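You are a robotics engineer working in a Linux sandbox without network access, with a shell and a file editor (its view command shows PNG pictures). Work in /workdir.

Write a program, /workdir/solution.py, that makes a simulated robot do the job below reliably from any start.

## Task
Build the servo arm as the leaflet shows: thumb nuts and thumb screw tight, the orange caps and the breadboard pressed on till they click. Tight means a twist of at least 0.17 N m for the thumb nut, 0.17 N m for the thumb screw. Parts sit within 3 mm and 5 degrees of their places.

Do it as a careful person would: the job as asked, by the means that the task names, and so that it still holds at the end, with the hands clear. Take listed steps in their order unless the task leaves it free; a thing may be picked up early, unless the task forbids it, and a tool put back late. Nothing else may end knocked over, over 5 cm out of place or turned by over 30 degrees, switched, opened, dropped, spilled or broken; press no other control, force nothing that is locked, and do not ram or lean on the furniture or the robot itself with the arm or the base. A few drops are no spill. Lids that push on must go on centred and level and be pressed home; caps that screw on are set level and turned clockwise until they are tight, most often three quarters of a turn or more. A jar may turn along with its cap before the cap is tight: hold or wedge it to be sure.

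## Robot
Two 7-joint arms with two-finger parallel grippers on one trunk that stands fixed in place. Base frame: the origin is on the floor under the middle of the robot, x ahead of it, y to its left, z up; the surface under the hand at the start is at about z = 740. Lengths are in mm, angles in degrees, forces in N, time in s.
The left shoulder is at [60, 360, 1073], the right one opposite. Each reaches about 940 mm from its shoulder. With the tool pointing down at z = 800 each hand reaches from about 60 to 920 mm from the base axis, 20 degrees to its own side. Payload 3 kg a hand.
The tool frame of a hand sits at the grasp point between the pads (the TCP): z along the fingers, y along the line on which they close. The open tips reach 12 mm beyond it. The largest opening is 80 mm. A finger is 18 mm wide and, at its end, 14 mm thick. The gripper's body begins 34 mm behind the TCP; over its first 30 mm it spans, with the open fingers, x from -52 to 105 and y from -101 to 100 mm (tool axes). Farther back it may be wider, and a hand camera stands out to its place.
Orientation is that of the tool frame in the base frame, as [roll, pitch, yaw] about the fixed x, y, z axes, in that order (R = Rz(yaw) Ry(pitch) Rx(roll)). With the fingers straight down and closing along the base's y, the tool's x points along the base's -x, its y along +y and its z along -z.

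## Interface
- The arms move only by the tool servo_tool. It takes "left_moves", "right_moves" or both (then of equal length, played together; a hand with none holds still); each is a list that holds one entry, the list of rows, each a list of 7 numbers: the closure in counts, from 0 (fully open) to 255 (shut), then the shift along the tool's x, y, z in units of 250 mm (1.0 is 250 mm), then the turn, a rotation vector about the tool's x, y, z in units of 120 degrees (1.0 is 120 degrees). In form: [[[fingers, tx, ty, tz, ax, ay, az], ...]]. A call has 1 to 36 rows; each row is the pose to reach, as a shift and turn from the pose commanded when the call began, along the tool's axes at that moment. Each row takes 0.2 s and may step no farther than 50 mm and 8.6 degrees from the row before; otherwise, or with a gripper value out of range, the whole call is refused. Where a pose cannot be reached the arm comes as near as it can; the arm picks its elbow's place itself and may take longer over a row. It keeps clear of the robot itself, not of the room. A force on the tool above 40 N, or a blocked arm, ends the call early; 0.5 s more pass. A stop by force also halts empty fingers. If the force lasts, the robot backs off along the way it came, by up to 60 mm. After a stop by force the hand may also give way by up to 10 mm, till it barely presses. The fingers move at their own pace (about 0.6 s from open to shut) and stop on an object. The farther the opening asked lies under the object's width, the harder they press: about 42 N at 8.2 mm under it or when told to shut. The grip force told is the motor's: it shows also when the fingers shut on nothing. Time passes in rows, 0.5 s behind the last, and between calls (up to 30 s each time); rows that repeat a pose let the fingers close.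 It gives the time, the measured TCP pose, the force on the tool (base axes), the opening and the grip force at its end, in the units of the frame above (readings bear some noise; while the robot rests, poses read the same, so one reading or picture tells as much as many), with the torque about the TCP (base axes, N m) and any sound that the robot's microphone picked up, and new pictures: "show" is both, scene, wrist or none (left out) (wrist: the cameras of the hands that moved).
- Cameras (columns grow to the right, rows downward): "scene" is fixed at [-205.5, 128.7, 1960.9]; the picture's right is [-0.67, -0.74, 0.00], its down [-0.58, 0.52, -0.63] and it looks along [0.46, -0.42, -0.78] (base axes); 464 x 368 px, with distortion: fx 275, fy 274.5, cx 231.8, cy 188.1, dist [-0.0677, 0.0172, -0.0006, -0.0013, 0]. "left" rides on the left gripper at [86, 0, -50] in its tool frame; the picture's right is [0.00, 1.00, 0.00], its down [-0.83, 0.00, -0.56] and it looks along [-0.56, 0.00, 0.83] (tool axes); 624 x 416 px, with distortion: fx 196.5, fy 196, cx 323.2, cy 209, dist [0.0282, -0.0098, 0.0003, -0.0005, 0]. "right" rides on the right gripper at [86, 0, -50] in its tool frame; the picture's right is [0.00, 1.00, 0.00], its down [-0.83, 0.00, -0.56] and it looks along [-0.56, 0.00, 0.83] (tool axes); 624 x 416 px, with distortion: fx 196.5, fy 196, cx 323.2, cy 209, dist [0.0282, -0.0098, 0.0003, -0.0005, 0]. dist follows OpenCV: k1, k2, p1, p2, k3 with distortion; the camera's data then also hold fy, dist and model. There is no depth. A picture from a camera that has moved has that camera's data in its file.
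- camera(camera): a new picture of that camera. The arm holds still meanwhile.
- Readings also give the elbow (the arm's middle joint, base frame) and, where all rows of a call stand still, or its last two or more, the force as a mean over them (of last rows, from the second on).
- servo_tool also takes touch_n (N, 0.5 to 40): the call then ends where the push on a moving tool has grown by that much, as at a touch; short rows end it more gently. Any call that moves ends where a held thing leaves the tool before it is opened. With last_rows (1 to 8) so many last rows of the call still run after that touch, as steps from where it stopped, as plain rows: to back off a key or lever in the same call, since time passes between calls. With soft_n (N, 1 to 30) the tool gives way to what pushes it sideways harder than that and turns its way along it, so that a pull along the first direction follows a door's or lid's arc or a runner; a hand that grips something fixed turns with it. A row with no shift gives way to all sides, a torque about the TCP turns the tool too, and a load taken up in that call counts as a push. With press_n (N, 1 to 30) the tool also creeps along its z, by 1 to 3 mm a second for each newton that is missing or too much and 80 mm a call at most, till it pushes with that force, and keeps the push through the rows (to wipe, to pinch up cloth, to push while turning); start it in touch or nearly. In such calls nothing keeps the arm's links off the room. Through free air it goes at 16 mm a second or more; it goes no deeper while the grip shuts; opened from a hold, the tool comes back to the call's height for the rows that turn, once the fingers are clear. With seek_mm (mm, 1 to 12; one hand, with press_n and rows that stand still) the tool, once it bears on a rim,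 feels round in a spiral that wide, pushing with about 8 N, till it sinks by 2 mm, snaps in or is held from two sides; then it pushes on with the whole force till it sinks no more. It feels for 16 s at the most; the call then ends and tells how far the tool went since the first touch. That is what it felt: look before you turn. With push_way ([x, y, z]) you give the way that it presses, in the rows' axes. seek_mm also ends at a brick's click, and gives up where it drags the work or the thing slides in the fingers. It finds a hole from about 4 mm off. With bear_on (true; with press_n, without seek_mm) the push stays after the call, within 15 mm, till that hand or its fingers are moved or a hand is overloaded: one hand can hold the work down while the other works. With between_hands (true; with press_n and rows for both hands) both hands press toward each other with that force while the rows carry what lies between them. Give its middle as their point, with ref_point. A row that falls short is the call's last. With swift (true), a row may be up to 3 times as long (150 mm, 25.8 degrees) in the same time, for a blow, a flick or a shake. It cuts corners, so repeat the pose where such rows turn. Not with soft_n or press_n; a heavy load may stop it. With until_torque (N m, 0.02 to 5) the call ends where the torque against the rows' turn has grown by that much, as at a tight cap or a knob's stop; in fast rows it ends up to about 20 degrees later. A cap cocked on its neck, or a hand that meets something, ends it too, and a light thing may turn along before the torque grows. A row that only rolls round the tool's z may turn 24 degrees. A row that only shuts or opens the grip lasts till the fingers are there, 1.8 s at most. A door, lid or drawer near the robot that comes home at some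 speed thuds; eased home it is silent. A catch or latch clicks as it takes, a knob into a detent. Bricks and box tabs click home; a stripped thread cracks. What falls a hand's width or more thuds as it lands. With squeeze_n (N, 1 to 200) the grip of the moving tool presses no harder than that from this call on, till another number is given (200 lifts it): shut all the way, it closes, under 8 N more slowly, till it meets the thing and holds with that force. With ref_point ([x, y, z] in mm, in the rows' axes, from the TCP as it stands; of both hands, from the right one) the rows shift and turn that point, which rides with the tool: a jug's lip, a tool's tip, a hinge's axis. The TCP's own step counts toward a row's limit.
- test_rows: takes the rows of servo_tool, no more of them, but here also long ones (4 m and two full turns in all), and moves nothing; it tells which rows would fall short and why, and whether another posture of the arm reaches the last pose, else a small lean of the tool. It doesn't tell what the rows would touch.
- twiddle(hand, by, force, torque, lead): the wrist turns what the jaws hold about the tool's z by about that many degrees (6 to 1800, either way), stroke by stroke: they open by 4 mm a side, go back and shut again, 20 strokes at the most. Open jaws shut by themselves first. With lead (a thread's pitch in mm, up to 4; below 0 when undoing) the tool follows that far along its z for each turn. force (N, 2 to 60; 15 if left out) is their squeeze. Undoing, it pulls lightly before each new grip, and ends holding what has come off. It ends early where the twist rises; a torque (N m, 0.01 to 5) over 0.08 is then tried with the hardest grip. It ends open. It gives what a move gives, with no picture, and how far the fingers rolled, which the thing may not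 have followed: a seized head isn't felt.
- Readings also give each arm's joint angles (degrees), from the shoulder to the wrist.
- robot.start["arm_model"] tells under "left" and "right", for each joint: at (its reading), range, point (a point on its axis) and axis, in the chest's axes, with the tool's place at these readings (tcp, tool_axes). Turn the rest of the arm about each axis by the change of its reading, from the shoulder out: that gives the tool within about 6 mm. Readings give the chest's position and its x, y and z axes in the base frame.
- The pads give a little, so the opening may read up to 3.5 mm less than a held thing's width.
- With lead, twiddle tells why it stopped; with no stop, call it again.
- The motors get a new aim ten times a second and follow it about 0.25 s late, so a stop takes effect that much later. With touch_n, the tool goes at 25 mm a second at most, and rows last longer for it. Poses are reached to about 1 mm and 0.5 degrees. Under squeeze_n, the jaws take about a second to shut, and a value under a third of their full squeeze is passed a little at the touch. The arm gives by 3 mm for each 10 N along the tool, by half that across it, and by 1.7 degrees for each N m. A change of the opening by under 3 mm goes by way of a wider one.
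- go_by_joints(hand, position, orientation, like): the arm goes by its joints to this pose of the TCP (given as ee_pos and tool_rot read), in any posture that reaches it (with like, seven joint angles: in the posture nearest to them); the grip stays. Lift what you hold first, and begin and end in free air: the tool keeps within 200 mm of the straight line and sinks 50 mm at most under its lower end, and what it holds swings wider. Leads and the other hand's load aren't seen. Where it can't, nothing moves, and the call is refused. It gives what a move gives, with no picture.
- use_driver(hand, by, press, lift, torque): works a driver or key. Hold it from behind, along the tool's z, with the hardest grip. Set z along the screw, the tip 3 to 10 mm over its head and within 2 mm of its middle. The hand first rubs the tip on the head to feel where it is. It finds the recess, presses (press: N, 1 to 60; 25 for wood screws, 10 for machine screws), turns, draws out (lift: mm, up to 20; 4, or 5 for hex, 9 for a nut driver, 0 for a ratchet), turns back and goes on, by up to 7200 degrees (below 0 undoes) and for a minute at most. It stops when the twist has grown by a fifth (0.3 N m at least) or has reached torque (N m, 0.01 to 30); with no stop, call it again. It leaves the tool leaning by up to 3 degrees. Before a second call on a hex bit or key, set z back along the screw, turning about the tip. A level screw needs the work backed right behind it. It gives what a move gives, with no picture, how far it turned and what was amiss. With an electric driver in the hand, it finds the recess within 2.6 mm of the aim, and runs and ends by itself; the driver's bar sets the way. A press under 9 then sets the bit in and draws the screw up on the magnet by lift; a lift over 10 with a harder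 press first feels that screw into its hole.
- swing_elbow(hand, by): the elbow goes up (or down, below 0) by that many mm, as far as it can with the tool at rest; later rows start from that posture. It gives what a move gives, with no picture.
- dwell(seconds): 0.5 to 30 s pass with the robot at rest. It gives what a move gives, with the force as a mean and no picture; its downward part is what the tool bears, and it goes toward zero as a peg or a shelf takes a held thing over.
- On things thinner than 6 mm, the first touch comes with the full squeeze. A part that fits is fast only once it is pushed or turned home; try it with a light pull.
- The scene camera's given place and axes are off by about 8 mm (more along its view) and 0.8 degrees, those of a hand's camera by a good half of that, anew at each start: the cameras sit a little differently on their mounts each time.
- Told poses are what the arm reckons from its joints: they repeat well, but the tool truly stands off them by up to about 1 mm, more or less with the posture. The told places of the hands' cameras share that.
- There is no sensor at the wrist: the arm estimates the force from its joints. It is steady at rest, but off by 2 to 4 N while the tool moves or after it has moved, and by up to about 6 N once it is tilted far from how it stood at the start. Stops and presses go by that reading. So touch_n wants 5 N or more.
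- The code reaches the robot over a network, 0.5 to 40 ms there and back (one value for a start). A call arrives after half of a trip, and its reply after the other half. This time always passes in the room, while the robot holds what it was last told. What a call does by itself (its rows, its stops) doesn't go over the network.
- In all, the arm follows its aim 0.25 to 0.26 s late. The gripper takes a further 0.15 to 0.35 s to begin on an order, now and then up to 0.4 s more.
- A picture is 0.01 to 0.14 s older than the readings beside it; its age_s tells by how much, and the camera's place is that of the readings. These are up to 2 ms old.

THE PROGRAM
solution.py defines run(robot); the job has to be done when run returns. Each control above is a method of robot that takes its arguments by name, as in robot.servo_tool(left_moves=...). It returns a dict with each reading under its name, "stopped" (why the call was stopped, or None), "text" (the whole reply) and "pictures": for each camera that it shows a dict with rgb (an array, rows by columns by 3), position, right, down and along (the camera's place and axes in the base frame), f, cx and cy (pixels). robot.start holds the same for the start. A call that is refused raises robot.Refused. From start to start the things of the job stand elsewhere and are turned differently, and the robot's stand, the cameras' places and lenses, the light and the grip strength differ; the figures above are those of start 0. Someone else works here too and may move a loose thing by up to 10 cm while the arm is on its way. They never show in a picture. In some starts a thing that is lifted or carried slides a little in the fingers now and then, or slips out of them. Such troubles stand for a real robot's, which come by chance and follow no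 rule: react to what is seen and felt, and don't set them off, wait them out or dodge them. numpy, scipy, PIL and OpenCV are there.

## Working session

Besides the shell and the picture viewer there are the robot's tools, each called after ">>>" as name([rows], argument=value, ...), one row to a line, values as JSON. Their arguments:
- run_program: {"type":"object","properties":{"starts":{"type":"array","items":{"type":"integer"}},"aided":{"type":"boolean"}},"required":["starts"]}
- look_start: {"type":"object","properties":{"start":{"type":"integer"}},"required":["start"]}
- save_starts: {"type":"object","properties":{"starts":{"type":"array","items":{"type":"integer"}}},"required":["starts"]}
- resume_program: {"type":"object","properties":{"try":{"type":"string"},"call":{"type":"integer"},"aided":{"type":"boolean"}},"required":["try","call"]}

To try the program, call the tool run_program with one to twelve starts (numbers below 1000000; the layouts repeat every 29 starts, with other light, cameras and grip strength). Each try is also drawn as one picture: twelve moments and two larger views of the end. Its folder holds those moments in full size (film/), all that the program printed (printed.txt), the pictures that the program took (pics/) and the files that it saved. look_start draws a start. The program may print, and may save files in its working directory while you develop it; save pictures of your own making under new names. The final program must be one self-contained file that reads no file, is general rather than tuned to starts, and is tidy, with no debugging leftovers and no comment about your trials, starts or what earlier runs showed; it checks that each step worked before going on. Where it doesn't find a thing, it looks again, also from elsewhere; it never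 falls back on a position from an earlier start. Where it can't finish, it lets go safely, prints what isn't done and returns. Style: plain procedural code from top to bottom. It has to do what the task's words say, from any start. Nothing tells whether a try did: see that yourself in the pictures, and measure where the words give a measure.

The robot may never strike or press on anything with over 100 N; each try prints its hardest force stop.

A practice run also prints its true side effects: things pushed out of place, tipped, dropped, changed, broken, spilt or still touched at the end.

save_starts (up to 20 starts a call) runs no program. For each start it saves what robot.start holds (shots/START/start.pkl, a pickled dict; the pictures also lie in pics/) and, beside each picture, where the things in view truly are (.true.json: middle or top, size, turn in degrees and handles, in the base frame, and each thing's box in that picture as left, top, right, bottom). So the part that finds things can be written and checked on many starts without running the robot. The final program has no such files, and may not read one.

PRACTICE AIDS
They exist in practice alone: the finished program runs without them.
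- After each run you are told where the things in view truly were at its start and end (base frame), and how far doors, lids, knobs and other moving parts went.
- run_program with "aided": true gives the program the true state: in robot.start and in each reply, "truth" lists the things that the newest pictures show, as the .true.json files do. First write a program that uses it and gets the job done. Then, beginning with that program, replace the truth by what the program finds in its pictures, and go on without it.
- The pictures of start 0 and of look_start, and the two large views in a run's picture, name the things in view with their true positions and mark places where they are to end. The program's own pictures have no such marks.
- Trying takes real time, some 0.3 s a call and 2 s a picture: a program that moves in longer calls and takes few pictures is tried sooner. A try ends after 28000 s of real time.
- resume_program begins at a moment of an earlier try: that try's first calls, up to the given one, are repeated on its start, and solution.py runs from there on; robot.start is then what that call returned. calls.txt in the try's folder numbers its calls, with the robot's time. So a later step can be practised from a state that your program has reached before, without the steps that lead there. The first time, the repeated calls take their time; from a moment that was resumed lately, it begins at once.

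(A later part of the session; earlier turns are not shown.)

```bash
cd /workdir; cat dev/src/10_head.py dev/src/20_kit.py
```

```text
"""Builds the servo arm from the kit on the mat, in the order of its leaflet.

Lengths are in mm and angles in degrees; a pose is a 4 x 4 matrix. A part's frame lies in the
middle of its underside, with x along its length. A hand's frame is its tool frame turned over:
z points away from the finger tips, y is the line on which they close, the camera is on the -x side.
Pixels are complex numbers (column + 1j * row). Parts are found and measured by fitting the edges
of their models to the pictures of the hand cameras.
"""
import itertools

import cv2
import numpy as np
from numpy.linalg import inv, norm
from scipy.spatial import KDTree
from scipy.spatial.transform import Rotation


class Trouble(Exception):
    """The job cannot go on."""


# ------------------------------------------------------------------ poses

def pose(x=0, y=0, z=0, yaw=0, pitch=0, roll=0):
    matrix = np.eye(4)
    matrix[:3, :3] = Rotation.from_euler('xyz', [roll, pitch, yaw], degrees=True).as_matrix()
    matrix[:3, 3] = x, y, z
    return matrix


def nudge(vector):
    """The pose given by a shift and a rotation vector."""
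    matrix = pose(*vector[:3])
    matrix[:3, :3] = Rotation.from_rotvec(vector[3:], degrees=True).as_matrix()
    return matrix


def as_vector(matrix):
    return np.r_[matrix[:3, 3], Rotation.from_matrix(matrix[:3, :3]).as_rotvec(degrees=True)]


def carry(matrix, points):
    return points @ matrix[:3, :3].T + matrix[:3, 3]


def raised(matrix, by):
    return pose(z=by) @ matrix


def yaw_of(matrix):
    return np.degrees(np.arctan2(matrix[1, 0], matrix[0, 0]))


def wrap(angle, period=360):
    return (angle + period / 2) % period - period / 2


def grid(*axes):
    return np.array(list(itertools.product(*axes)), float)


def span(half, step):
    count = int(round(half / step))
    return np.arange(-count, count + 1) * step


# ------------------------------------------------------------------ the kit

def ring(radius, x=0, y=0):
    angles = np.arange(28) * np.pi / 14
    return np.c_[x + radius * np.cos(angles), y + radius * np.sin(angles)]


def oblong(length, width, x=0, y=0, back=0, front=0):
    """A rectangle whose corners at -x and +x are rounded by `back` and `front`."""
    corners = []
    for k, (sx, sy, radius) in enumerate(((1, 1, front), (-1, 1, back), (-1, -1, back), (1, -1, front))):
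        angles = np.radians(90 * k + np.linspace(0, 90, 7 if radius else 1))
        corners.append(np.c_[x + sx * (length / 2 - radius) + radius * np.cos(angles),
                             y + sy * (width / 2 - radius) + radius * np.sin(angles)])
    return np.vstack(corners)


def gear(teeth, root, tip, x, y, phase=0):
    corners = []
    for k, (radius, side) in itertools.product(range(teeth), ((root, -1), (tip, -0.6), (tip, 0.6), (root, 1))):
        angle = np.radians(phase + k * 360 / teeth) + side / radius
        corners.append((x + radius * np.cos(angle), y + radius * np.sin(angle)))
    return np.array(corners)


def prism(outline, low, high, shows='', holes=()):
    """An upright solid. `shows` names its edges that a camera sees: top, bottom, sides."""
    outline = np.array(outline, float)
    hull = cv2.convexHull(outline.astype(np.float32))[:, 0].astype(float)
    normals = (np.roll(hull, -1, 0) - hull)[:, ::-1] * [1, -1]
    normals /= norm(normals, axis=1, keepdims=True)
    faces = np.vstack([np.c_[normals, np.zeros(len(hull)), -(normals * hull).sum(1)],
                       [0, 0, 1, -high], [0, 0, -1, low]])
    return dict(outline=outline, low=low, high=high, shows=shows, holes=holes, faces=faces)


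def pin(radius, x, y, low, high):
    """A round pin with a chamfered tip."""
    return [prism(ring(radius, x, y), low, high - 1, 's'), prism(ring(radius - 1.05, x, y), high - 1, high, 't')]


def plate(thickness):
    return [prism(oblong(108, 36, back=5, front=5), 0, thickness, 't',
                  [ring(3.5, 42), ring(3.5, -42), oblong(41, 21)])]


def claw_finger(side):
    arm = [(-21.7, -7.65), (9.65, -10.8), (30.1, 3.95), (45.4, 7.3), (45.45, 11.85), (26.95, 11.95), (7.5, 0.4),
           (-21.7, 6.35)]
    tab = [(-17.5, -4.8), (1.7, -8.3), (1.7, 0.45), (-17.5, 4.25)]
    return [prism(gear(20, 10.76, 13.04, -34.4, 1.15 * side, -4.5 * side), 0, 6, 't', [ring(3.3, -34.4, 1.15 * side)]),
            prism((np.array(arm) * [1, side])[::side], 0, 6, 't'),
            prism((np.array(tab) * [1, side])[::side], 6, 14, 't')]


SHAPES = {
    'base': [prism(oblong(329.6, 103.9, back=6, front=40), 0, 8.85, 'tb'), *pin(5, -125, 0, 9, 58),
             *pin(3, -62, 0, 9, 53), *pin(3, 22, 0, 9, 53), prism(ring(4, 112), 9, 25, 's')],
    'boom': [prism(oblong(173.2, 43.9, back=7.5, front=3), 0, 5, 't',
                   [ring(2.6, -68.5), oblong(24, 13, 31, -6)]
                   + [ring(2.5, x - 68.5, y) for x, y in grid((-8, 8), (-8, 8))]
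                   + [ring(1.55, x, y) for x, y in grid(np.arange(-40.5, 8, 16), (-14, 14))]),
             prism(oblong(6, 42, 83.5), 5, 12.4, 'tbs'),
             prism(ring(4.65, 53.5, 12), 5, 12, 't'), *pin(3, 53.5, 12, 12, 30.5),
             prism(ring(4.65, 53.5, -12), 5, 12, 't'), *pin(3, 53.5, -12, 12, 30.5)],
    'clamp': plate(8),
    'mount': plate(5),
    'counterweight': [prism(ring(27.35), 1, 19.1, 'ts'), prism(ring(26), 19.1, 20, '', [ring(6.4)])],
    'breadboard': [prism(oblong(46.9, 34.9), 9.1, 16.8, 'tbs'), prism(oblong(46.9, 34.9), 0, 9.1),
                   prism(oblong(19.5, 7, -7.7), 16.8, 19.8, 't'), prism(ring(3.3, 15, 9), 16.8, 29, 'ts')],
    'pan servo': [prism(oblong(39.5, 19.7), 0, 35.7, 'tbs'),
                  prism(oblong(54, 18), 26, 28.4, 't', [ring(1.9, x, y) for x, y in grid((-24, 24), (-5, 5))]),
                  prism(oblong(8, 8, 10), 36.7, 44, 'ts', [ring(2.1, 10)])],
    'right claw finger': claw_finger(1),
    'left claw finger': claw_finger(-1),
    'cover': [prism(oblong(24, 46, back=5, front=5), 0, 4, 't', [ring(3.5, 0, 12), ring(3.5, 0, -12)])],
    'horn': [prism(ring(16), 7.3, 11.7, 'tbs', [ring(2.7)]), prism(ring(7), 0, 7.3),
             *(prism(ring(1.1, x, y), 11.7, 17, 'ts') for x, y in grid((-8, 8), (-8, 8)))],
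    'claw servo': [prism(oblong(22.5, 11.8), 0, 21.7, 'tbs'), prism(oblong(32, 11.4), 16.4, 18.4, 't'),
                   prism(gear(10, 4.5, 6.5, 5.5, 0), 22.7, 29.5, 't'), prism(ring(1.95, 5.5), 29.5, 30.3, 't')],
    'thumb screw': [prism(ring(12.3), 21, 31, 'ts'), prism(ring(2), 0, 21)],
    'thumb nut': [prism(ring(12.25), 4, 14, 'ts', [ring(3.1)]), prism(ring(7), 0, 4)],
    'glide post': [prism(ring(8), 0, 52, 'ts'), prism(ring(7), 52, 53)],
    'cap': [prism(ring(7), 0, 10.5, 'ts'), prism(ring(5.5), 10.5, 12)],
    'sleeve': [prism(ring(7.9), 0, 23.85, 'ts', [ring(3.4)])],
}


def walk(outline, step):
    """Evenly spaced points of an outline, and its direction there."""
    corners = np.vstack([outline, outline[:1]])
    sides = np.diff(corners, axis=0)
    run = np.r_[0, np.cumsum(norm(sides, axis=1))]
    count = max(8, int(run[-1] / step))
    at = (np.arange(count) + 0.5) * run[-1] / count
    k = np.searchsorted(run, at) - 1
    ways = sides[k] / np.diff(run)[k, None]
    return corners[k] + ways * (at - run[k])[:, None], ways


def edge_table(shape):
    """Rows of point, direction, the normals of the two faces that meet there, and the prism's number."""
    rows = []
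    for k, solid in enumerate(shape):
        low, high, shows = solid['low'], solid['high'], solid['shows']
        loops = [(hole, high, 1) for hole in solid['holes']]
        loops += [(solid['outline'], z, up) for letter, z, up in (('t', high, 1), ('b', low, -1)) if letter in shows]
        for outline, z, up in loops:
            for (x, y), (dx, dy) in zip(*walk(outline, 1.3)):
                rows.append([x, y, z, dx, dy, 0, dy, -dx, 0, 0, 0, up, k])
        if 's' in shows:
            sides = np.roll(solid['outline'], -1, 0) - solid['outline']
            for (x, y), (ax, ay), (bx, by) in zip(solid['outline'], np.roll(sides, 1, 0), sides):
                for z in np.arange(low + 0.9, high, 1.8):
                    rows.append([x, y, z, 0, 0, 1, ay, -ax, 0, by, -bx, 0, k])
    return np.array(rows)


def top_points(shape):
    """Points all over a shape's upper faces: what a hand from above could meet."""
    points = []
    for solid in shape:
        inner = grid(span(170, 8), span(56, 8), [solid['high']])
        inside = (inner @ solid['faces'][:-2, :3].T + solid['faces'][:-2, 3]).max(1) < 0
        rim = walk(solid['outline'], 3)[0]
        points += [inner[inside], np.c_[rim, np.full(len(rim), solid['high'])]]
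    return np.vstack(points)


def hand_shape(width):
    """What of a hand stands in its camera's view."""
    fingers = [prism(oblong(20, thick, 0, side * (width + thick) / 2), low, high)
               for side in (-1, 1) for thick, low, high in ((15, -10, 7), (28, 7, 34))]
    return fingers + [prism(oblong(48, 206), 31, 90)]


EDGES = {kind: edge_table(shape) for kind, shape in SHAPES.items()}
TOPS = {kind: top_points(shape) for kind, shape in SHAPES.items()}

# The edges of an open finger's pad that stand out in its camera's view, in the hand's frame.
PAD_EDGES = np.array([[(8.8, 41, 5.9), (8.8, 48.4, 5.9)], [(8.8, 48.4, 6), (-8.8, 48.4, 6)],
                      [(-8.8, 49.4, 6), (-8.8, 49.4, -9)], [(-8.8, 49, -9.1), (-8.8, 41, -9.1)]])
# Turns that leave a part as it was; 0 stands for any.
SYMMETRY = {'mount': 180, 'clamp': 180, 'cover': 180, 'horn': 90, 'counterweight': 0, 'thumb screw': 0,
            'thumb nut': 0, 'glide post': 0, 'cap': 0, 'sleeve': 0}
# Parts that come on rests or in a holder, and how far that lifts them.
PROPPED = {'mount': 8, 'clamp': 8, 'boom': 8, 'cover': 8, 'thumb screw': 2}

# Grasps, as x, y and height of the finger tips on the part, the hand's turn on it (None: any), and the width.
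GRASPS = {
    'base': (22, 0, 25, None, 6),
    'counterweight': (0, 0, 9, None, 56),
    'sleeve': (0, 0, 10, None, 16),
    'glide post': (0, 0, 32, None, 16),
    'mount': (0, 0, 1.6, 0, 36),
    'pan servo': (0, 0, 27.2, 0, 19.7),
    'clamp': (0, 0, 2, 0, 36),
    'thumb nut': (0, 0, 5, None, 24.5),
    'horn': (0, 0, 4, None, 32),
    'boom': (-15, 0, -3, 0, 44),
    'thumb screw': (0, 0, 23, None, 24.6),
    'claw servo': (-7.5, 0, 17.4, 0, 11.8),
    'right claw finger': (-5.5, -2.6, 7, -10.7, 8.7),
    'left claw finger': (-5.5, 2.6, 7, 10.7, 8.7),
    'cover': (0, 0, 0.7, 0, 46),
    'cap': (0, 0, 5.5, None, 14),
    'breadboard': (0, 0, 5, 0, 35),
}
# The leaflet: each part, the part that guides it, its place on that one, and how far it slides down to get there.
STEPS = [dict(zip(('kind', 'host', 'place', 'slide'), row)) for row in (
    ('counterweight', 'base', (-125, 0, 9), 49),
    ('counterweight', 'base', (-125, 0, 29), 29),
    ('sleeve', 'base', (-62, 0, 9), 44),
    ('sleeve', 'base', (22, 0, 9), 44),
    ('glide post', 'base', (112, 0, 9), 19),
    ('mount', 'base', (-20, 0, 33), 20),
    ('pan servo', 'mount', (0, 0, -21), 26),
    ('clamp', 'base', (-20, 0, 38), 15),
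    ('thumb nut', 'base', (-62, 0, 46), 7),
    ('thumb nut', 'base', (22, 0, 46), 7),
    ('horn', 'pan servo', (10, 0, 38.3), 5.7),
    ('boom', 'horn', (68.5, 0, 11.7), 5.3),
    ('thumb screw', 'boom', (-68.5, 0, -16), 21),
    ('claw servo', 'boom', (31, -6, -11.4), 16.4),
    ('right claw finger', 'boom', (87.9, -13.15, 12), 18.5),
    ('left claw finger', 'boom', (87.9, 13.15, 12), 18.5),
    ('cover', 'boom', (53.5, 0, 18), 12.5),
    ('cap', 'boom', (53.5, -12, 22), 8.5),
    ('cap', 'boom', (53.5, 12, 22), 8.5),
    ('breadboard', 'base', (-125, 0, 49), 9),
)]

SCREWED = ('thumb nut', 'thumb screw')
PRESSED = ('cap', 'breadboard')
# Where to try a part, in turn, round the place that the pictures give.
SEARCH = [(0, 0), (0, 0)] + [(radius * np.cos(angle), radius * np.sin(angle))
                             for radius, count in ((0.9, 4), (1.7, 8)) for angle in np.arange(count) * 2 * np.pi / count]
```

```bash
cd /workdir; cat dev/src/25_move.py dev/src/30_see.py
```

```text
# ------------------------------------------------------------------ the robot

HANDS = ('left', 'right')
SIDE = {'left': 1, 'right': -1}
FLIP = np.diag([-1.0, 1, -1, 1])
TIP = 12

robot = None
reading = None                     # the robot's latest reply
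closure = {'left': 0, 'right': 0}  # what each gripper was last told
told_mounts = {}                   # each camera's pose on its hand, as the robot tells it
mounts = {}                        # the same, as calibrated
parts = []                         # each with its kind, pose and state: loose, held or built
built = {}                         # the part of each kind that went on last
mat = {}                           # the mat's height, the outline of the kit on it, and the rests


def hand_pose(hand):
    roll, pitch, yaw = reading[hand + '_tool_rot']
    return pose(*reading[hand + '_ee_pos'], yaw, pitch, roll) @ FLIP


def shoulder_to_wrist(hand, place):
    return place[:3, 3] + 207 * place[:3, 2] - (60, 360 * SIDE[hand], 1073)


def wrist_turn(hand, place):
    """How far the last joint stands from the middle of its range."""
    x, y, _ = shoulder_to_wrist(hand, place)
    return wrap(yaw_of(place) - np.degrees(np.arctan2(y, x)) + 45 * SIDE[hand])


def reach_to_spare(hand, place):
    wrist = shoulder_to_wrist(hand, place)
    along = wrist @ place[:3, 2]
    return 719 - np.hypot(along, np.sqrt(wrist @ wrist - along ** 2) - 88)


def servo(hand, places, **options):
    """Takes a hand through a list of poses, one row each."""
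    global reading
    back = inv(hand_pose(hand) @ FLIP)
    rows = [[closure[hand], *(as_vector(back @ place @ FLIP) / np.repeat([250, 120], 3)).tolist()] for place in places]
    reading = robot.servo_tool(**{hand + '_moves': [rows]}, **options)
    return not reading['stopped']


def move(hand, target, step=40, rest=0, **options):
    """Moves a hand straight to a pose, `step` mm a row, turning the way that its wrist can."""
    start = hand_pose(hand)
    turn = wrap(yaw_of(target) - yaw_of(start))
    turn += 360 * round((wrist_turn(hand, target) - wrist_turn(hand, start) - turn) / 360)
    first, last = (as_vector(pose(yaw=-yaw_of(place)) @ place) for place in (start, target))
    lean = last[3:] - first[3:]
    shift = target[:3, 3] - start[:3, 3]
    count = int(max(norm(shift) / step, np.hypot(turn, norm(lean)) / 8)) + 1
    places = [pose(*start[:3, 3] + share * shift, yaw_of(start) + share * turn)
              @ nudge(np.r_[0, 0, 0, first[3:] + share * lean]) for share in np.arange(1, count + 1) / count]
    places += [target] * rest
    return all(servo(hand, places[k:k + 20], **options) for k in range(0, len(places), 20))


def settle(hand, target, within=0.25):
    """Moves to a pose and works off what the joints' friction leaves."""
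    for _ in range(5):
        move(hand, target, step=10, rest=2)
        error = as_vector(inv(target) @ hand_pose(hand))
        if norm(error[:2]) < within and abs(error[2]) < 2 * within and norm(error[3:]) < 0.4:
            break


def set_fingers(hand, width):
    closure[hand] = int(np.clip(round(255 * (1 - width / 80)), 0, 255))
    servo(hand, [hand_pose(hand)] * 3)


def held_by(hand):
    return next((part for part in parts if part['state'] == 'held' and part['hand'] == hand), None)


def standing_points(things):
    return np.vstack([carry(part['pose'], TOPS[part['kind']]) for part in things if part['state'] != 'held']
                     + [mat['rests']])


def travel(hand, target):
    """Goes to a pose over the top of everything on the mat."""
    load = held_by(hand)
    hang = max(TIP, -load['grip'][2, 3]) if load else TIP
    start = hand_pose(hand)
    height = max(standing_points(parts)[:, 2].max() + hang + 14, start[2, 3] - 40, target[2, 3])
    if height > start[2, 3] + 2:
        move(hand, raised(start, height - start[2, 3]), step=20)
    move(hand, raised(target, height - target[2, 3]), step=30 if load else 45)
    if height > target[2, 3] + 2:
        move(hand, target, step=20)


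def park(hand):
    """Takes a hand up and to its own side, out of the other's way."""
    if SIDE[hand] * hand_pose(hand)[1, 3] < 400 or hand_pose(hand)[2, 3] < mat['height'] + 150:
        travel(hand, pose(560, 430 * SIDE[hand], mat['height'] + 190))


def take_over(hand):
    park(HANDS[hand == 'left'])


# ------------------------------------------------------------------ pictures

def prepare(picture, hand, place):
    """Readies a picture taken by `hand` from the hand pose `place`."""
    image = cv2.GaussianBlur(picture['rgb'].astype(np.float32), (0, 0), 0.6)
    lens = [float(value) for value in (picture['f'], picture['fy'], picture['cx'], picture['cy'], *picture['dist'])]
    return dict(image=image, field=edge_field(image), lens=lens, hand=hand, place=place,
                shape=hand_shape(reading[hand + '_gripper_width']))


def edge_field(image):
    """How the edges of an image run, whatever their contrast: twice their angle, as a complex number."""
    dx = cv2.Sobel(image, cv2.CV_32F, 1, 0) / 8
    dy = cv2.Sobel(image, cv2.CV_32F, 0, 1) / 8
    xx, yy, xy = (np.einsum('ijk,ijk->ij', a, b) for a, b in ((dx, dx), (dy, dy), (dx, dy)))
    return (xx - yy + 2j * xy) / (xx + yy + 30)


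def camera_of(picture):
    return picture['place'] @ mounts[picture['hand']]


def project(picture, points):
    fx, fy, cx, cy, k1, k2, p1, p2, k3 = picture['lens']
    seen = carry(inv(camera_of(picture)).astype(points.dtype), points)
    ray = (seen[..., 0] + 1j * seen[..., 1]) / np.maximum(seen[..., 2], 1)
    r2 = np.minimum(abs(ray) ** 2, 4.5)
    skew = p2 + 1j * p1
    ray = ray * (1 + k1 * r2 + k2 * r2 ** 2 + k3 * r2 ** 3) + 2 * skew * r2 + np.conj(skew) * ray ** 2 * (r2 < 4.5)
    return fx * ray.real + cx + 1j * (fy * ray.imag + cy)


def sample(image, pixels, how=cv2.INTER_LINEAR):
    if np.iscomplexobj(image):
        return sample(image.view(np.float32).reshape(*image.shape, 2), pixels, how) @ np.array([1, 1j], np.complex64)
    return cv2.remap(image, pixels.real.astype(np.float32), pixels.imag.astype(np.float32), how)


def hidden(solid, points, eye):
    """Which points a prism hides from the eye, all in the prism's frame."""
    start = points @ solid['faces'][:, :3].T + solid['faces'][:, 3] + 0.1
    rate = (eye - points) @ solid['faces'][:, :3].T
    share = -start / np.where(abs(rate) < 1e-9, 1e-9, rate)
    return np.where(rate < 0, share, 0).max(1) < np.where(rate < 0, 1, share).min(1)


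def in_sight(picture, points, others):
    """Which points lie in the picture, and behind neither the hand nor any of the other parts."""
    height, width = picture['field'].shape
    pixels = project(picture, points)
    clear = (abs(pixels.real - width / 2) < width / 2 - 6) & (abs(pixels.imag - height / 2) < height / 2 - 6)
    eye = camera_of(picture)[:3, 3]
    screens = [(picture['shape'], picture['place'])] + [(SHAPES[part['kind']], part['pose']) for part in others]
    for shape, place in screens:
        local, local_eye = carry(inv(place), points), carry(inv(place), eye)
        for solid in shape:
            low = np.r_[solid['outline'].min(0), solid['low']]
            high = np.r_[solid['outline'].max(0), solid['high']]
            near = clear & (np.maximum(local, local_eye) > low).all(1) & (np.minimum(local, local_eye) < high).all(1)
            if near.any():
                clear[near] = ~hidden(solid, local[near], local_eye)
    return clear


def edges_facing(kind, eye):
    """The edges of a part by itself that an eye sees, in the part's frame."""
    edges = EDGES[kind]
    first, second = (((eye - edges[:, :3]) * edges[:, k:k + 3]).sum(1) > 0 for k in (6, 9))
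    keep = np.where(edges[:, 5] == 1, first != second, first | second)
    for k, solid in enumerate(SHAPES[kind]):
        keep &= (edges[:, 12] == k) | ~hidden(solid, edges[:, :3], eye)
    return edges[keep]


def sighting(picture, kind, place, movers=(), others=(), within=260):
    """The edges that a picture should show of a part. `movers` are the (key, frame) pairs that may shift it."""
    eye = camera_of(picture)[:3, 3]
    edges = edges_facing(kind, carry(inv(place), eye))
    points, ways = carry(place, edges[:, :3]), edges[:, 3:6] @ place[:3, :3].T
    keep = (norm(points - eye, axis=1) < within) & in_sight(picture, points, others)
    return dict(picture=picture, points=points[keep], ways=ways[keep], movers=list(movers))


def motion(movers, shifts):
    """The motion, in the room's frame, that shifts give to a sighting with these movers."""
    total = np.eye(4)
    for key, frame in movers:
        if key in shifts:
            total = total @ frame @ nudge(shifts[key]) @ inv(frame)
    return total


def outline_in_picture(seen, shifts):
    """A sighting's points, their pixels, the edges' normals there, and pixels per mm along the edges."""
    points = carry(motion(seen['movers'], shifts), seen['points'])
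    pixels = project(seen['picture'], points)
    along = (project(seen['picture'], points + 0.01 * seen['ways']) - pixels) / 0.01
    return points, pixels, 1j * along / abs(along), abs(along)


def nearest_edges(picture, pixels, normals, window):
    """How far along each normal the picture's edge lies, and how strong it is."""
    steps = span(window + 1, 0.5)
    profile = sum(sample(picture['image'], pixels[:, None] + normals[:, None] * (steps + side), cv2.INTER_CUBIC)
                  for side in (-0.7j, 0.7j)) / 2
    slope = norm(profile[:, 2:] - profile[:, :-2], axis=2)
    before, here, after = slope[:, :-2], slope[:, 1:-1], slope[:, 2:]
    merit = (here >= after) * (here > before) * np.sqrt(here) * np.exp(-1.4 * (steps[2:-2] / window) ** 2)
    best = np.arange(len(pixels)), merit.argmax(1)
    bend = np.minimum(before[best] - 2 * here[best] + after[best], -1e-6)
    offsets = steps[2:-2][best[1]] + np.clip(0.25 * (before[best] - after[best]) / bend, -0.5, 0.5)
    return offsets, here[best] * (merit[best] > 0)


def fit(sightings, slack, shifts=(), windows=(3.5, 3, 2.5, 2, 1.5, 1.5)):
    """The shifts that lay the sightings on their pictures' edges; `slack` is how far each is likely to go."""
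    keys = list(slack)
    spread = np.maximum(np.concatenate([slack[key] for key in keys]), 1e-3)
    start = np.concatenate([dict(shifts).get(key, np.zeros(6)) for key in keys])
    now = start.copy()
    for window in windows:
        shifts = dict(zip(keys, now.reshape(-1, 6)))
        matrix, vector = np.diag(spread ** -2.0), (start - now) / spread ** 2
        for seen in sightings:
            if len(seen['points']) < 5:
                continue
            points, pixels, normals, scale = outline_in_picture(seen, shifts)
            offsets, strength = nearest_edges(seen['picture'], pixels, normals, window)
            weights = np.clip((strength - 3) / 15, 0, 1) * np.minimum(scale / 1.5, 1) / (2 + 32 * (offsets / window) ** 2)
            pull = np.stack([((project(seen['picture'], points + 0.01 * axis) - pixels) / normals).real / 0.01
                             for axis in np.eye(3)], 1)
            rates = np.zeros((len(points), len(now)))
            for key, frame in seen['movers']:
                k = 6 * keys.index(key)
                rates[:, k:k + 3] = pull @ frame[:3, :3]
                rates[:, k + 3:k + 6] = np.radians(np.cross(points - frame[:3, 3], pull)) @ frame[:3, :3]
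            matrix += rates.T @ (rates * weights[:, None])
            vector += rates.T @ (offsets * weights)
        now = now + np.linalg.solve(matrix, vector)
    return dict(zip(keys, now.reshape(-1, 6)))


def sweep(sightings, key, trials):
    """Of many trial shifts of one mover, the one with which the sightings suit their pictures best."""
    turns = Rotation.from_rotvec(trials[:, 3:], degrees=True).as_matrix()
    merit, count = np.zeros(len(trials)), 1
    for seen in sightings:
        if len(seen['points']) < 5:
            continue
        frame = dict(seen['movers'])[key]
        every = 1 + len(seen['points']) // 150
        points, _, normals, _ = (values[::every] for values in outline_in_picture(seen, {}))
        moved = carry(frame, carry(inv(frame), points) @ turns.transpose(0, 2, 1) + trials[:, None, :3])
        merit += every * (sample(seen['picture']['field'], project(seen['picture'], moved)) @ normals ** -2).real
        count += len(seen['points'])
    return trials[np.argmax(merit / count - 0.002 * norm(trials, axis=1))]


def support(sightings, shifts):
    """The share of the sightings' edges that the pictures bear out."""
    hits = [np.zeros(5)]
    for seen in sightings:
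        if len(seen['points']) >= 5:
            _, pixels, normals, _ = outline_in_picture(seen, shifts)
            offsets, strength = nearest_edges(seen['picture'], pixels, normals, 1.5)
            agree = (sample(seen['picture']['field'], pixels[:, None])[:, 0] / normals ** 2).real
            hits.append((abs(offsets) < 0.8) & (strength > 4) & (agree > 0.1))
    return np.concatenate(hits).mean()
```

```bash
cd /workdir; cat dev/src/40_find.py dev/src/50_look.py
```

```text
# ------------------------------------------------------------------ finding parts

def told_camera(picture):
    return np.vstack([np.array([picture[key] for key in ('right', 'down', 'along', 'position')]).T, (0, 0, 0, 1)])


def take_picture(hand):
    picture = robot.camera(camera=hand)['pictures'][hand]
    return prepare(picture, hand, told_camera(picture) @ inv(told_mounts[hand]))


def level_field(pictures, area, z):
    """The edges that lie at height z, as a map of the area merged from the pictures."""
    xs, ys = np.meshgrid(*area)
    points = np.dstack([xs, ys, np.full(xs.shape, z)]).astype(np.float32)
    coarse = cv2.resize(points, None, fx=0.2, fy=0.2)
    total, weights = 0, 0.1
    for picture in pictures:
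        away = camera_of(picture)[:3, 3] - coarse
        weight = (away[..., 2] * 200 / norm(away, axis=2) ** 2) ** 3
        weight *= in_sight(picture, coarse.reshape(-1, 3), ()).reshape(weight.shape)
        weight = cv2.resize(weight.astype(np.float32), xs.shape[::-1])
        total = total + weight * edge_field(sample(picture['image'], project(picture, points)))
        weights = weights + weight
    field = total / weights
    return cv2.GaussianBlur(np.dstack([field.real, field.imag]), (0, 0), 0.7)


def likely_places(kind, z, pictures, area, fields, others):
    """The poses at height z, off the other parts, where a part's upper outlines suit the pictures best."""
    edges = edges_facing(kind, np.array([0, 0, 1e5]))
    edges = edges[edges[:, 11] == 1]
    edges = edges[np.minimum(*((edges[:, 3:5] * np.roll(edges[:, 3:5], k, 0)).sum(1) for k in (-1, 1))) > 0.6]
    levels = 2 * np.round((z + edges[:, 2]) / 2)
    pitch = area[0][1] - area[0][0]
    spots, twists = (edges[:, 0] + 1j * edges[:, 1]) / pitch, (edges[:, 6] + 1j * edges[:, 7]) ** 2
    half = int(abs(spots).max()) + 2
    free = np.ones((len(area[1]), len(area[0])), np.float32)
    for part in others:
        cells = (carry(part['pose'], TOPS[part['kind']])[:, :2] - (area[0][0], area[1][0])) / pitch
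        cv2.fillConvexPoly(free, cv2.convexHull(cells.astype(np.int32)), 0)
    free = cv2.erode(free, np.ones((3, 3)))[..., None]
    period = SYMMETRY.get(kind, 360) or 1
    found = []
    for yaw in np.arange(0, period, 120 / half):
        turn, merit = np.exp(1j * np.radians(yaw)), 0
        for level in np.unique(levels):
            here = levels == level
            if here.mean() < 0.08:
                continue
            if level not in fields:
                fields[level] = level_field(pictures, area, level)
            stencil = np.zeros((2 * half + 1, 2 * half + 1), np.complex64)
            cells = np.round(spots[here] * turn + half * (1 + 1j))
            np.add.at(stencil, (cells.imag.astype(int), cells.real.astype(int)), twists[here] * turn ** 2)
            padded = cv2.copyMakeBorder(fields[level] * free, half, half, half, half, cv2.BORDER_CONSTANT)
            merit = merit + cv2.matchTemplate(padded, np.dstack([stencil.real, stencil.imag]), cv2.TM_CCORR)
        peaks = (merit == cv2.dilate(merit, np.ones((9, 9)))) & (merit > 0.5 * merit.max())
        found += [(merit[i, j], area[0][j], area[1][i], yaw) for i, j in zip(*np.nonzero(peaks))]
    kept = []
    for _, x, y, yaw in sorted(found, reverse=True):
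        if all(np.hypot(x - a, y - b) > 8 or abs(wrap(yaw - c, min(period, 180))) > 30 for a, b, c in kept):
            kept.append((x, y, yaw))
        if len(kept) == (3 if half > 30 else 10):
            break
    return [pose(x, y, z, yaw + flip) for x, y, yaw in kept for flip in ((0, 180) if period == 360 else (0,))]


def check_place(kind, place, pictures, others):
    """Fits a part near a pose in the pictures that show it best: how well they bear it out, and its pose."""
    movers = [('part', place)]
    distances = [norm(camera_of(picture)[:3, 3] - place[:3, 3]) for picture in pictures]
    views = [(sighting(pictures[k], kind, place, movers, others, 400), distances[k]) for k in np.argsort(distances)[:6]]
    views = [seen for seen, _ in sorted(views, key=lambda view: -len(view[0]['points']) / view[1] ** 2)[:4]]
    turn = 5 if SYMMETRY.get(kind, 360) else 0
    rough = sweep(views, 'part', grid(span(4.5, 1.5), span(4.5, 1.5), [0], [0], [0], span(2 * turn, 5)))
    shifts = fit(views, {'part': (3, 3, 0.3, 0, 0, turn)}, {'part': rough}, (3, 2.5, 2, 1.5))
    return support(views, shifts), place @ nudge(shifts['part'] * (1, 1, 0, 1, 1, 1))


def find(kind, pictures, area, fields, least=0.48):
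    """Adds a part of this kind that the pictures show on the mat and that is not known yet."""
    others = [part for part in parts if part['state'] != 'held']
    for lift in {PROPPED.get(kind, 0): None, 0: None}:
        places = likely_places(kind, mat['height'] + lift, pictures, area, fields, others)
        merit, place = max((check_place(kind, place, pictures, others) for place in places),
                           key=lambda result: result[0], default=(0, None))
        if merit > least:
            parts.append(dict(kind=kind, pose=place, state='loose'))
            return parts[-1]
    return None


def missing_kinds():
    wanted = ['base'] + [step['kind'] for step in STEPS]
    have = [part['kind'] for part in parts]
    return [kind for kind in SHAPES for _ in range(wanted.count(kind) - have.count(kind))]


def pad_sighting(pictures):
    """The open fingers' pads in the mean of one camera's pictures, which blurs all else."""
    image = np.mean([picture['image'] for picture in pictures], 0)
    starts, ends = np.vstack([PAD_EDGES, PAD_EDGES * (1, -1, 1)]).transpose(1, 0, 2)
    shares = np.linspace(0.15, 0.85, 30)[:, None, None]
    ways = (ends - starts) / norm(ends - starts, axis=1, keepdims=True)
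    return dict(picture=dict(pictures[0], image=image, field=edge_field(image), place=np.eye(4)),
                points=(starts + shares * (ends - starts)).reshape(-1, 3), ways=np.tile(ways, (30, 1)),
                movers=[(pictures[0]['hand'], np.eye(4))])


def lift_all(by):
    mat['height'] += by
    for part in parts:
        if part['state'] != 'held':
            part['pose'] = raised(part['pose'], by)


def calibrate(pictures, pads, windows):
    """Fits the cameras' mounts, the mat's height and the known parts to all the pictures at once."""
    slack = {'mat': (0, 0, 4, 0, 0, 0)}
    sightings = list(pads)
    for hand in HANDS:
        slack[hand], slack[hand, 'arm'] = (2, 2, 2, 0.6, 0.6, 0.6), (0.5, 0.5, 0.5, 0, 0, 0)
    for k, part in enumerate(parts):
        slack[k] = (2, 2, 0, 0, 0, 1)
        others = [other for other in parts if other is not part]
        for n, picture in enumerate(pictures):
            hand, place = picture['hand'], picture['place']
            slack['picture', n] = (0.3, 0.3, 0.3, 0.03, 0.03, 0.03)
            movers = [(hand, place), (('picture', n), place), ((hand, 'arm'), np.eye(4)), ('mat', np.eye(4)),
                      (k, part['pose'])]
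            sightings.append(sighting(picture, part['kind'], part['pose'], movers, others))
    shifts = fit(sightings, slack, windows=windows)
    for hand in HANDS:
        mounts[hand] = inv(nudge(shifts[hand])) @ mounts[hand]
    for k, part in enumerate(parts):
        part['pose'] = part['pose'] @ nudge(shifts[k])
    lift_all(shifts['mat'][2])


def photograph_mat(rise=0, turn=0):
    """Pictures of the whole working area, taken by each hand over its half."""
    pictures = []
    for hand in HANDS:
        take_over(hand)
        closure[hand] = 0
        for x, y, yaw in ((670, 250, 0), (790, 230, 0), (760, 110, -90), (660, 180, -90), (660, 40, 0), (740, -10, -30)):
            move(hand, pose(x, y * SIDE[hand], mat['height'] + 130 + rise, (yaw + turn) * SIDE[hand]), rest=1)
            pictures.append(take_picture(hand))
    return pictures


def survey():
    """Calibrates the hand cameras and finds the kit."""
    mat.update(height=747, rests=np.array([[700, 0, 810]]))
    for hand in HANDS:
        mounts[hand] = told_mounts[hand] = inv(hand_pose(hand)) @ told_camera(robot.start['pictures'][hand])
    pictures = photograph_mat()
    pads = [pad_sighting([picture for picture in pictures if picture['hand'] == hand]) for hand in HANDS]
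    for hand, seen in zip(HANDS, pads):
        rough = sweep([seen], hand, grid(span(12, 1), span(12, 1), span(15, 1), [0], [0], [0]))
        mounts[hand] = inv(nudge(fit([seen], {hand: (3, 3, 3, 0, 0, 0)}, {hand: rough})[hand])) @ mounts[hand]
    fields = {}
    for kind in ('base', 'boom', 'clamp', 'mount', 'counterweight', 'counterweight'):
        find(kind, pictures, (np.arange(530, 940, 2), np.arange(-410, 410, 2)), fields, least=0.35)
    calibrate(pictures, pads, (7, 6, 5, 5, 4, 4))
    calibrate(pictures, pads, (4, 3, 3, 2.5, 2, 2))
    parts.clear()
    for rise, turn in ((25, 25), (-10, -25), (None, None)):
        fields = {}
        for kind in missing_kinds():
            find(kind, pictures, (np.arange(550, 920, 1.5), np.arange(-390, 390, 1.5)), fields)
        if not missing_kinds():
            break
        if rise is None:
            raise Trouble('cannot find the ' + ', '.join(missing_kinds()))
        pictures += photograph_mat(rise, turn)
    calibrate(pictures, pads, (2.5, 2, 1.5, 1.5))
    built['base'] = next(part for part in parts if part['kind'] == 'base')
    built['base']['state'] = 'built'
    propped = [part for part in parts if part['pose'][2, 3] > mat['height'] + 1]
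    mat['rests'] = np.vstack([rest_points(part) for part in propped] + [np.empty((0, 3))])
    mat['kit'] = cv2.convexHull(standing_points(parts)[:, :2].astype(np.float32))


def rest_points(part):
    """The top of the rests or the holder that a part came on."""
    outlines, top = {
        'mount': ([oblong(8, 48, -30), oblong(8, 48, 30)], 0), 'clamp': ([oblong(8, 48, -30), oblong(8, 48, 30)], 0),
        'boom': ([oblong(8, 56, -45), oblong(8, 56, 55)], 0), 'cover': ([oblong(36, 8, 0, -12), oblong(36, 8, 0, 12)], 0),
        'thumb screw': ([ring(8)], 21)}[part['kind']]
    return carry(part['pose'], top_points([prism(outline, top - 1, top) for outline in outlines]))


# ------------------------------------------------------------------ measuring from close by

def slack_of(part):
    """How far a part is likely to be from where it is thought to be."""
    turn = 1 if SYMMETRY.get(part['kind'], 360) else 0
    if part['state'] == 'held':
        return np.array([1, 0.3, 0.3, 0.2, 0.6, 0.5 * turn])
    if part['state'] == 'built' and part['kind'] != 'base':
        return np.array([0.3, 0.3, 0.1, 0, 0, 0.5 * turn])
    return np.array([1.5, 1.5, 0, 0, 0, turn])


def wide_trials(part):
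    """Shifts to try on a part that may have been moved or have slid."""
    if part['state'] == 'held':
        return grid(span(8, 1), [0], span(8, 1), [0], span(20, 4), [0])
    turns = span(3, 0.5) if part['kind'] in ('base', 'boom') else span(9, 3) if SYMMETRY.get(part['kind'], 360) else [0]
    return grid(span(9, 1.5), span(9, 1.5), [0], [0], [0], turns)


def movers_of(part, place):
    """A part moves by itself, and with what it is built on."""
    if part['state'] == 'held':
        return [(id(part), place)]
    return (movers_of(part['host'], place) if 'host' in part else [('mat', np.eye(4))]) + [(id(part), part['pose'])]


def look(hand, *subjects):
    """Takes a picture and measures anew the parts that it shows. The subjects may be some way off.

    Each part gets a 'seen' value: the share of its edges that the picture bears out, or None if it is out of sight.
    """
    picture = take_picture(hand)
    place = picture['place']
    if held_by(hand):
        held_by(hand)['pose'] = place @ held_by(hand)['grip']
    views = [sighting(picture, part['kind'], part['pose'], movers_of(part, place),
                      [other for other in parts if other is not part], 230) for part in parts]
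    slack = {id(part): slack_of(part) for part in parts} | {'mat': (0, 0, 0.5, 0, 0, 0)}
    shifts = fit(views, slack)
    for part in subjects:
        key = id(part)
        own = [seen for seen in views if key in dict(seen['movers'])]
        trials = wide_trials(part)
        wide = slack | {key: np.maximum(slack[key], abs(trials).max(0) / 2)}
        other = fit(views, wide, {key: sweep(own, key, trials)})
        if support(own, other) > support(own, shifts) + 0.06:
            shifts, slack = other, wide
    for part, seen in zip(parts, views):
        part['seen'] = support([seen], shifts) if len(seen['points']) > 25 else None
        if part['kind'] != 'base' and (part['seen'] or 0) < 0.4:
            shifts[id(part)] = np.zeros(6)
    for part, seen in zip(parts, views):
        part['pose'] = motion(seen['movers'], shifts) @ part['pose']
        if part['state'] == 'held':
            part['grip'] = inv(place) @ part['pose']
    mat['height'] += shifts['mat'][2]
    return picture
```

```bash
cd /workdir; cat dev/src/60_plan.py dev/src/70_work.py
```

```text
# ------------------------------------------------------------------ choosing grasps

def clearance(place, opening, points):
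    """The room between points and a hand that comes down to a pose with its fingers this far apart."""
    x, y, z = carry(inv(place), points).T
    thickness = np.clip(14 + 0.75 * (z - 3), 14, 27)
    finger = np.maximum.reduce([abs(x) - 9.5, opening / 2 - abs(y), abs(y) - opening / 2 - thickness, 4 * (-TIP - z)])
    body = np.maximum.reduce([abs(x) - 32, abs(y) - 103, 34 - z])
    camera = np.maximum.reduce([x - 56, -118 - x, abs(y) - 22, 37 - z])
    return min(finger.min(), body.min(), camera.min())


def strain(hand, place, opening, points):
    """How awkward a pose is for a hand: nothing if it is easy, infinite if it is no good."""
    spare, turn = reach_to_spare(hand, place), abs(wrist_turn(hand, place))
    far_side = carry(place, np.array([(-118, 0, 40), (0, 110, 40), (0, -110, 40)]))[:, 0].max()
    if spare < 2 or turn > 156 or far_side > mat['kit'][..., 0].max() + 75:
        return np.inf
    room = clearance(place, opening, points)
    if room < 1:
        return np.inf
    return max(0, 20 - spare) ** 2 / 40 + max(0, 7 - room) ** 2 / 3 + (turn / 110) ** 2


def grips(part):
    """The ways to hold a part, as its pose in the hand and a cost for the hand's lean."""
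    x, y, tip, turn, _ = GRASPS[part['kind']]
    turns = np.arange(0, 360, 15) - yaw_of(part['pose']) if turn is None else (turn, turn + 180)
    leans = (0,) if part['kind'] in SCREWED + PRESSED else (0, -5, 5, -10, 10)
    for turn, lean in itertools.product(turns, leans):
        yield inv(pose(x, y, tip + TIP + 0.15 * abs(lean), turn, lean)), abs(lean) / 3


def opening_for(part):
    return GRASPS[part['kind']][4] + (5.5 if 'finger' in part['kind'] else 8)


def best_carry(part, goal, hands=HANDS, points=None):
    """The easiest way for one hand to take a part to a goal, as (cost, hand, grip, goal), or None."""
    if points is None:
        points = standing_points([other for other in parts if other is not part])
    period = SYMMETRY.get(part['kind'], 360)
    spins = np.arange(0, 360, period) if period else np.arange(0, 360, 15) + yaw_of(part['pose']) - yaw_of(goal)
    goals = [goal @ pose(yaw=spin) for spin in spins]
    known = {}

    def cost_at(hand, place):
        key = hand, (np.round(place, 2) + 0).tobytes()
        if key not in known:
            known[key] = strain(hand, place, opening_for(part), points)
        return known[key]

    best = None
    for hand, (grip, cost) in itertools.product(hands, grips(part)):
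        taking = part['pose'] @ inv(grip)
        cost += cost_at(hand, taking)
        for end in goals if cost < (best[0] if best else np.inf) else ():
            giving = end @ inv(grip)
            total = cost + cost_at(hand, giving) + abs(wrist_turn(hand, giving) - wrist_turn(hand, taking)) / 150
            if total < (best[0] if best else np.inf):
                best = total, hand, grip, end
    return best


def seat(step, host):
    """Where the leaflet wants a step's part. The boom goes along the base, whatever play its horn has."""
    place = host['pose']
    if step['kind'] == 'boom':
        place = pose(*place[:3, 3], yaw_of(built['base']['pose']))
    return place @ pose(*step['place'])


def outlook(steps):
    """The parts of these steps as they will stand, each on the one before."""
    hosts, coming = dict(built), []
    for step in steps:
        hosts[step['kind']] = dict(kind=step['kind'], pose=seat(step, hosts[step['host']]), state='built')
        coming.append(hosts[step['kind']])
    return coming


def free_spots(part, points):
    """Places on the mat with room round them for a part, the nearest first."""
    x, y, width, height = cv2.boundingRect(mat['kit'])
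    spots = [spot for spot in grid(np.arange(x, x + width, 15), np.arange(y, y + height, 15))
             if cv2.pointPolygonTest(mat['kit'], tuple(spot), True) > 12]
    nearby = KDTree(points[:, :2])
    for spot in sorted(spots, key=lambda spot: norm(spot - part['pose'][:2, 3])):
        place = pose(*spot, mat['height'], yaw_of(built['base']['pose']))
        if nearby.query(carry(place, TOPS[part['kind']])[:, :2])[0].min() > 22:
            yield place


def best_stopover(part, goal, coming=()):
    """The easiest way to a free spot from which a part gets to its goal even once the coming parts are on."""
    others = [other for other in parts if other is not part]
    later = standing_points(others + list(coming))
    best = None
    for place in free_spots(part, later):
        onward = best_carry(dict(part, pose=place), goal, points=later)
        first = onward and best_carry(part, place)
        if first and (not best or first[0] + onward[0] < best[0]):
            best = first[0] + onward[0], *first[1:]
            if best[0] < 8:
                break
    return best


# ------------------------------------------------------------------ taking and giving

def shut(hand):
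    closure[hand] = 255
    servo(hand, [hand_pose(hand)] * 4)


def holds(hand, part):
    return -5 < reading[hand + '_gripper_width'] - GRASPS[part['kind']][4] < 2


def pick(part, hand, grip):
    """Looks at a part from just above it and takes hold of it."""
    take_over(hand)
    closure[hand] = 0
    travel(hand, raised(part['pose'] @ inv(grip), 50))
    look(hand, part)
    if (part['seen'] or 0) < 0.45:
        return False
    target = part['pose'] @ inv(grip)
    closure[hand] = int(255 * (1 - opening_for(part) / 80))
    move(hand, raised(target, 28), step=8, rest=2)
    if move(hand, raised(target, 3), step=5, touch_n=10):
        settle(hand, target, 0.4)
        shut(hand)
        if holds(hand, part):
            held = inv(hand_pose(hand)) @ part['pose']
            held[1, 3] = grip[1, 3]
            part.update(state='held', hand=hand, grip=held)
            return True
    set_fingers(hand, opening_for(part))
    move(hand, raised(hand_pose(hand), 50), step=15)
    return False


def let_go(part, state, host=None):
    """Opens the hand that holds a part and lifts it clear."""
    hand = part['hand']
    part.update(state=state, pose=hand_pose(hand) @ part['grip'])
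    if host:
        part['host'] = host
    set_fingers(hand, opening_for(part))
    move(hand, raised(hand_pose(hand), 40), step=8)


def level(place):
    return pose(*place[:3, 3], yaw_of(place))


def set_down(part, goal):
    hand = part['hand']
    travel(hand, raised(goal @ inv(part['grip']), 10))
    move(hand, raised(goal @ inv(part['grip']), -0.5), step=2, rest=1, touch_n=8)
    let_go(part, 'loose')
    part['pose'] = goal
    look(hand, part)


def bring_base_near():
    """Slides the bare base toward the robot, as far as there is room, so that both hands reach its middle."""
    base = built['base']
    for _ in range(3):
        others = standing_points([part for part in parts if part is not base])
        x, y, z = carry(inv(base['pose']), others).T
        room = (-y - 52)[(abs(x) < 170) & (y < 0)].min(initial=99)
        by = min(base['pose'][0, 3] - 766, room - 3, 30)
        if by < 2.5:
            return
        goal = base['pose'] @ pose(np.clip(base['pose'][1, 3] + 20, -12, 12), -by)
        choice = best_carry(base, goal)
        if not choice:
            return
        _, hand, grip, _ = choice
        if pick(base, hand, grip):
            settle(hand, goal @ inv(base['grip']), 0.5)
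            let_go(base, 'built')
            base['pose'] = goal
            look(hand, base)


def insert(part, step, spin):
    """Lines a held part up over its place and slides it on; where it bears on a rim, it tries again beside."""
    hand, host, slide = part['hand'], built[step['host']], step['slide']

    def aim(height, aside=(0, 0)):
        return raised(seat(step, host) @ pose(*aside, 0, spin) @ inv(part['grip']), height)

    travel(hand, aim(slide + 30))
    look(hand, built['base'], part)
    for aside in SEARCH:
        move(hand, aim(slide + 8), step=6, rest=1)
        look(hand, built['base'], part)
        settle(hand, aim(slide + 2.5, aside))
        move(hand, aim(slide - 3, aside), step=1.2, rest=2)
        if hand_pose(hand)[2, 3] - aim(slide - 3)[2, 3] < 1.5:
            move(hand, aim(-1, aside), step=3, rest=2, touch_n=10)
            if hand_pose(hand)[2, 3] - aim(0)[2, 3] < 1.5:
                return True
    return False


def carry_out(step):
    host = built[step['host']]
    for _ in range(6):
        options = [(best_carry(part, seat(step, host)), part) for part in parts
                   if part['kind'] == step['kind'] and part['state'] == 'loose']
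        choice, part = min(options, key=lambda option: option[0][0] if option[0] else np.inf)
        if not choice:
            _, hand, grip, goal = best_stopover(part, seat(step, host))
            if pick(part, hand, grip):
                set_down(part, goal)
            continue
        _, hand, grip, goal = choice
        spin = yaw_of(goal) - yaw_of(seat(step, host))
        if pick(part, hand, grip):
            if not insert(part, step, spin):
                raise Trouble('cannot seat the ' + part['kind'])
            let_go(part, 'built', host)
            part['pose'] = seat(step, host)
            built[part['kind']] = part
            look(hand, built['base'])
            return
    raise Trouble('cannot get the ' + step['kind'])
```

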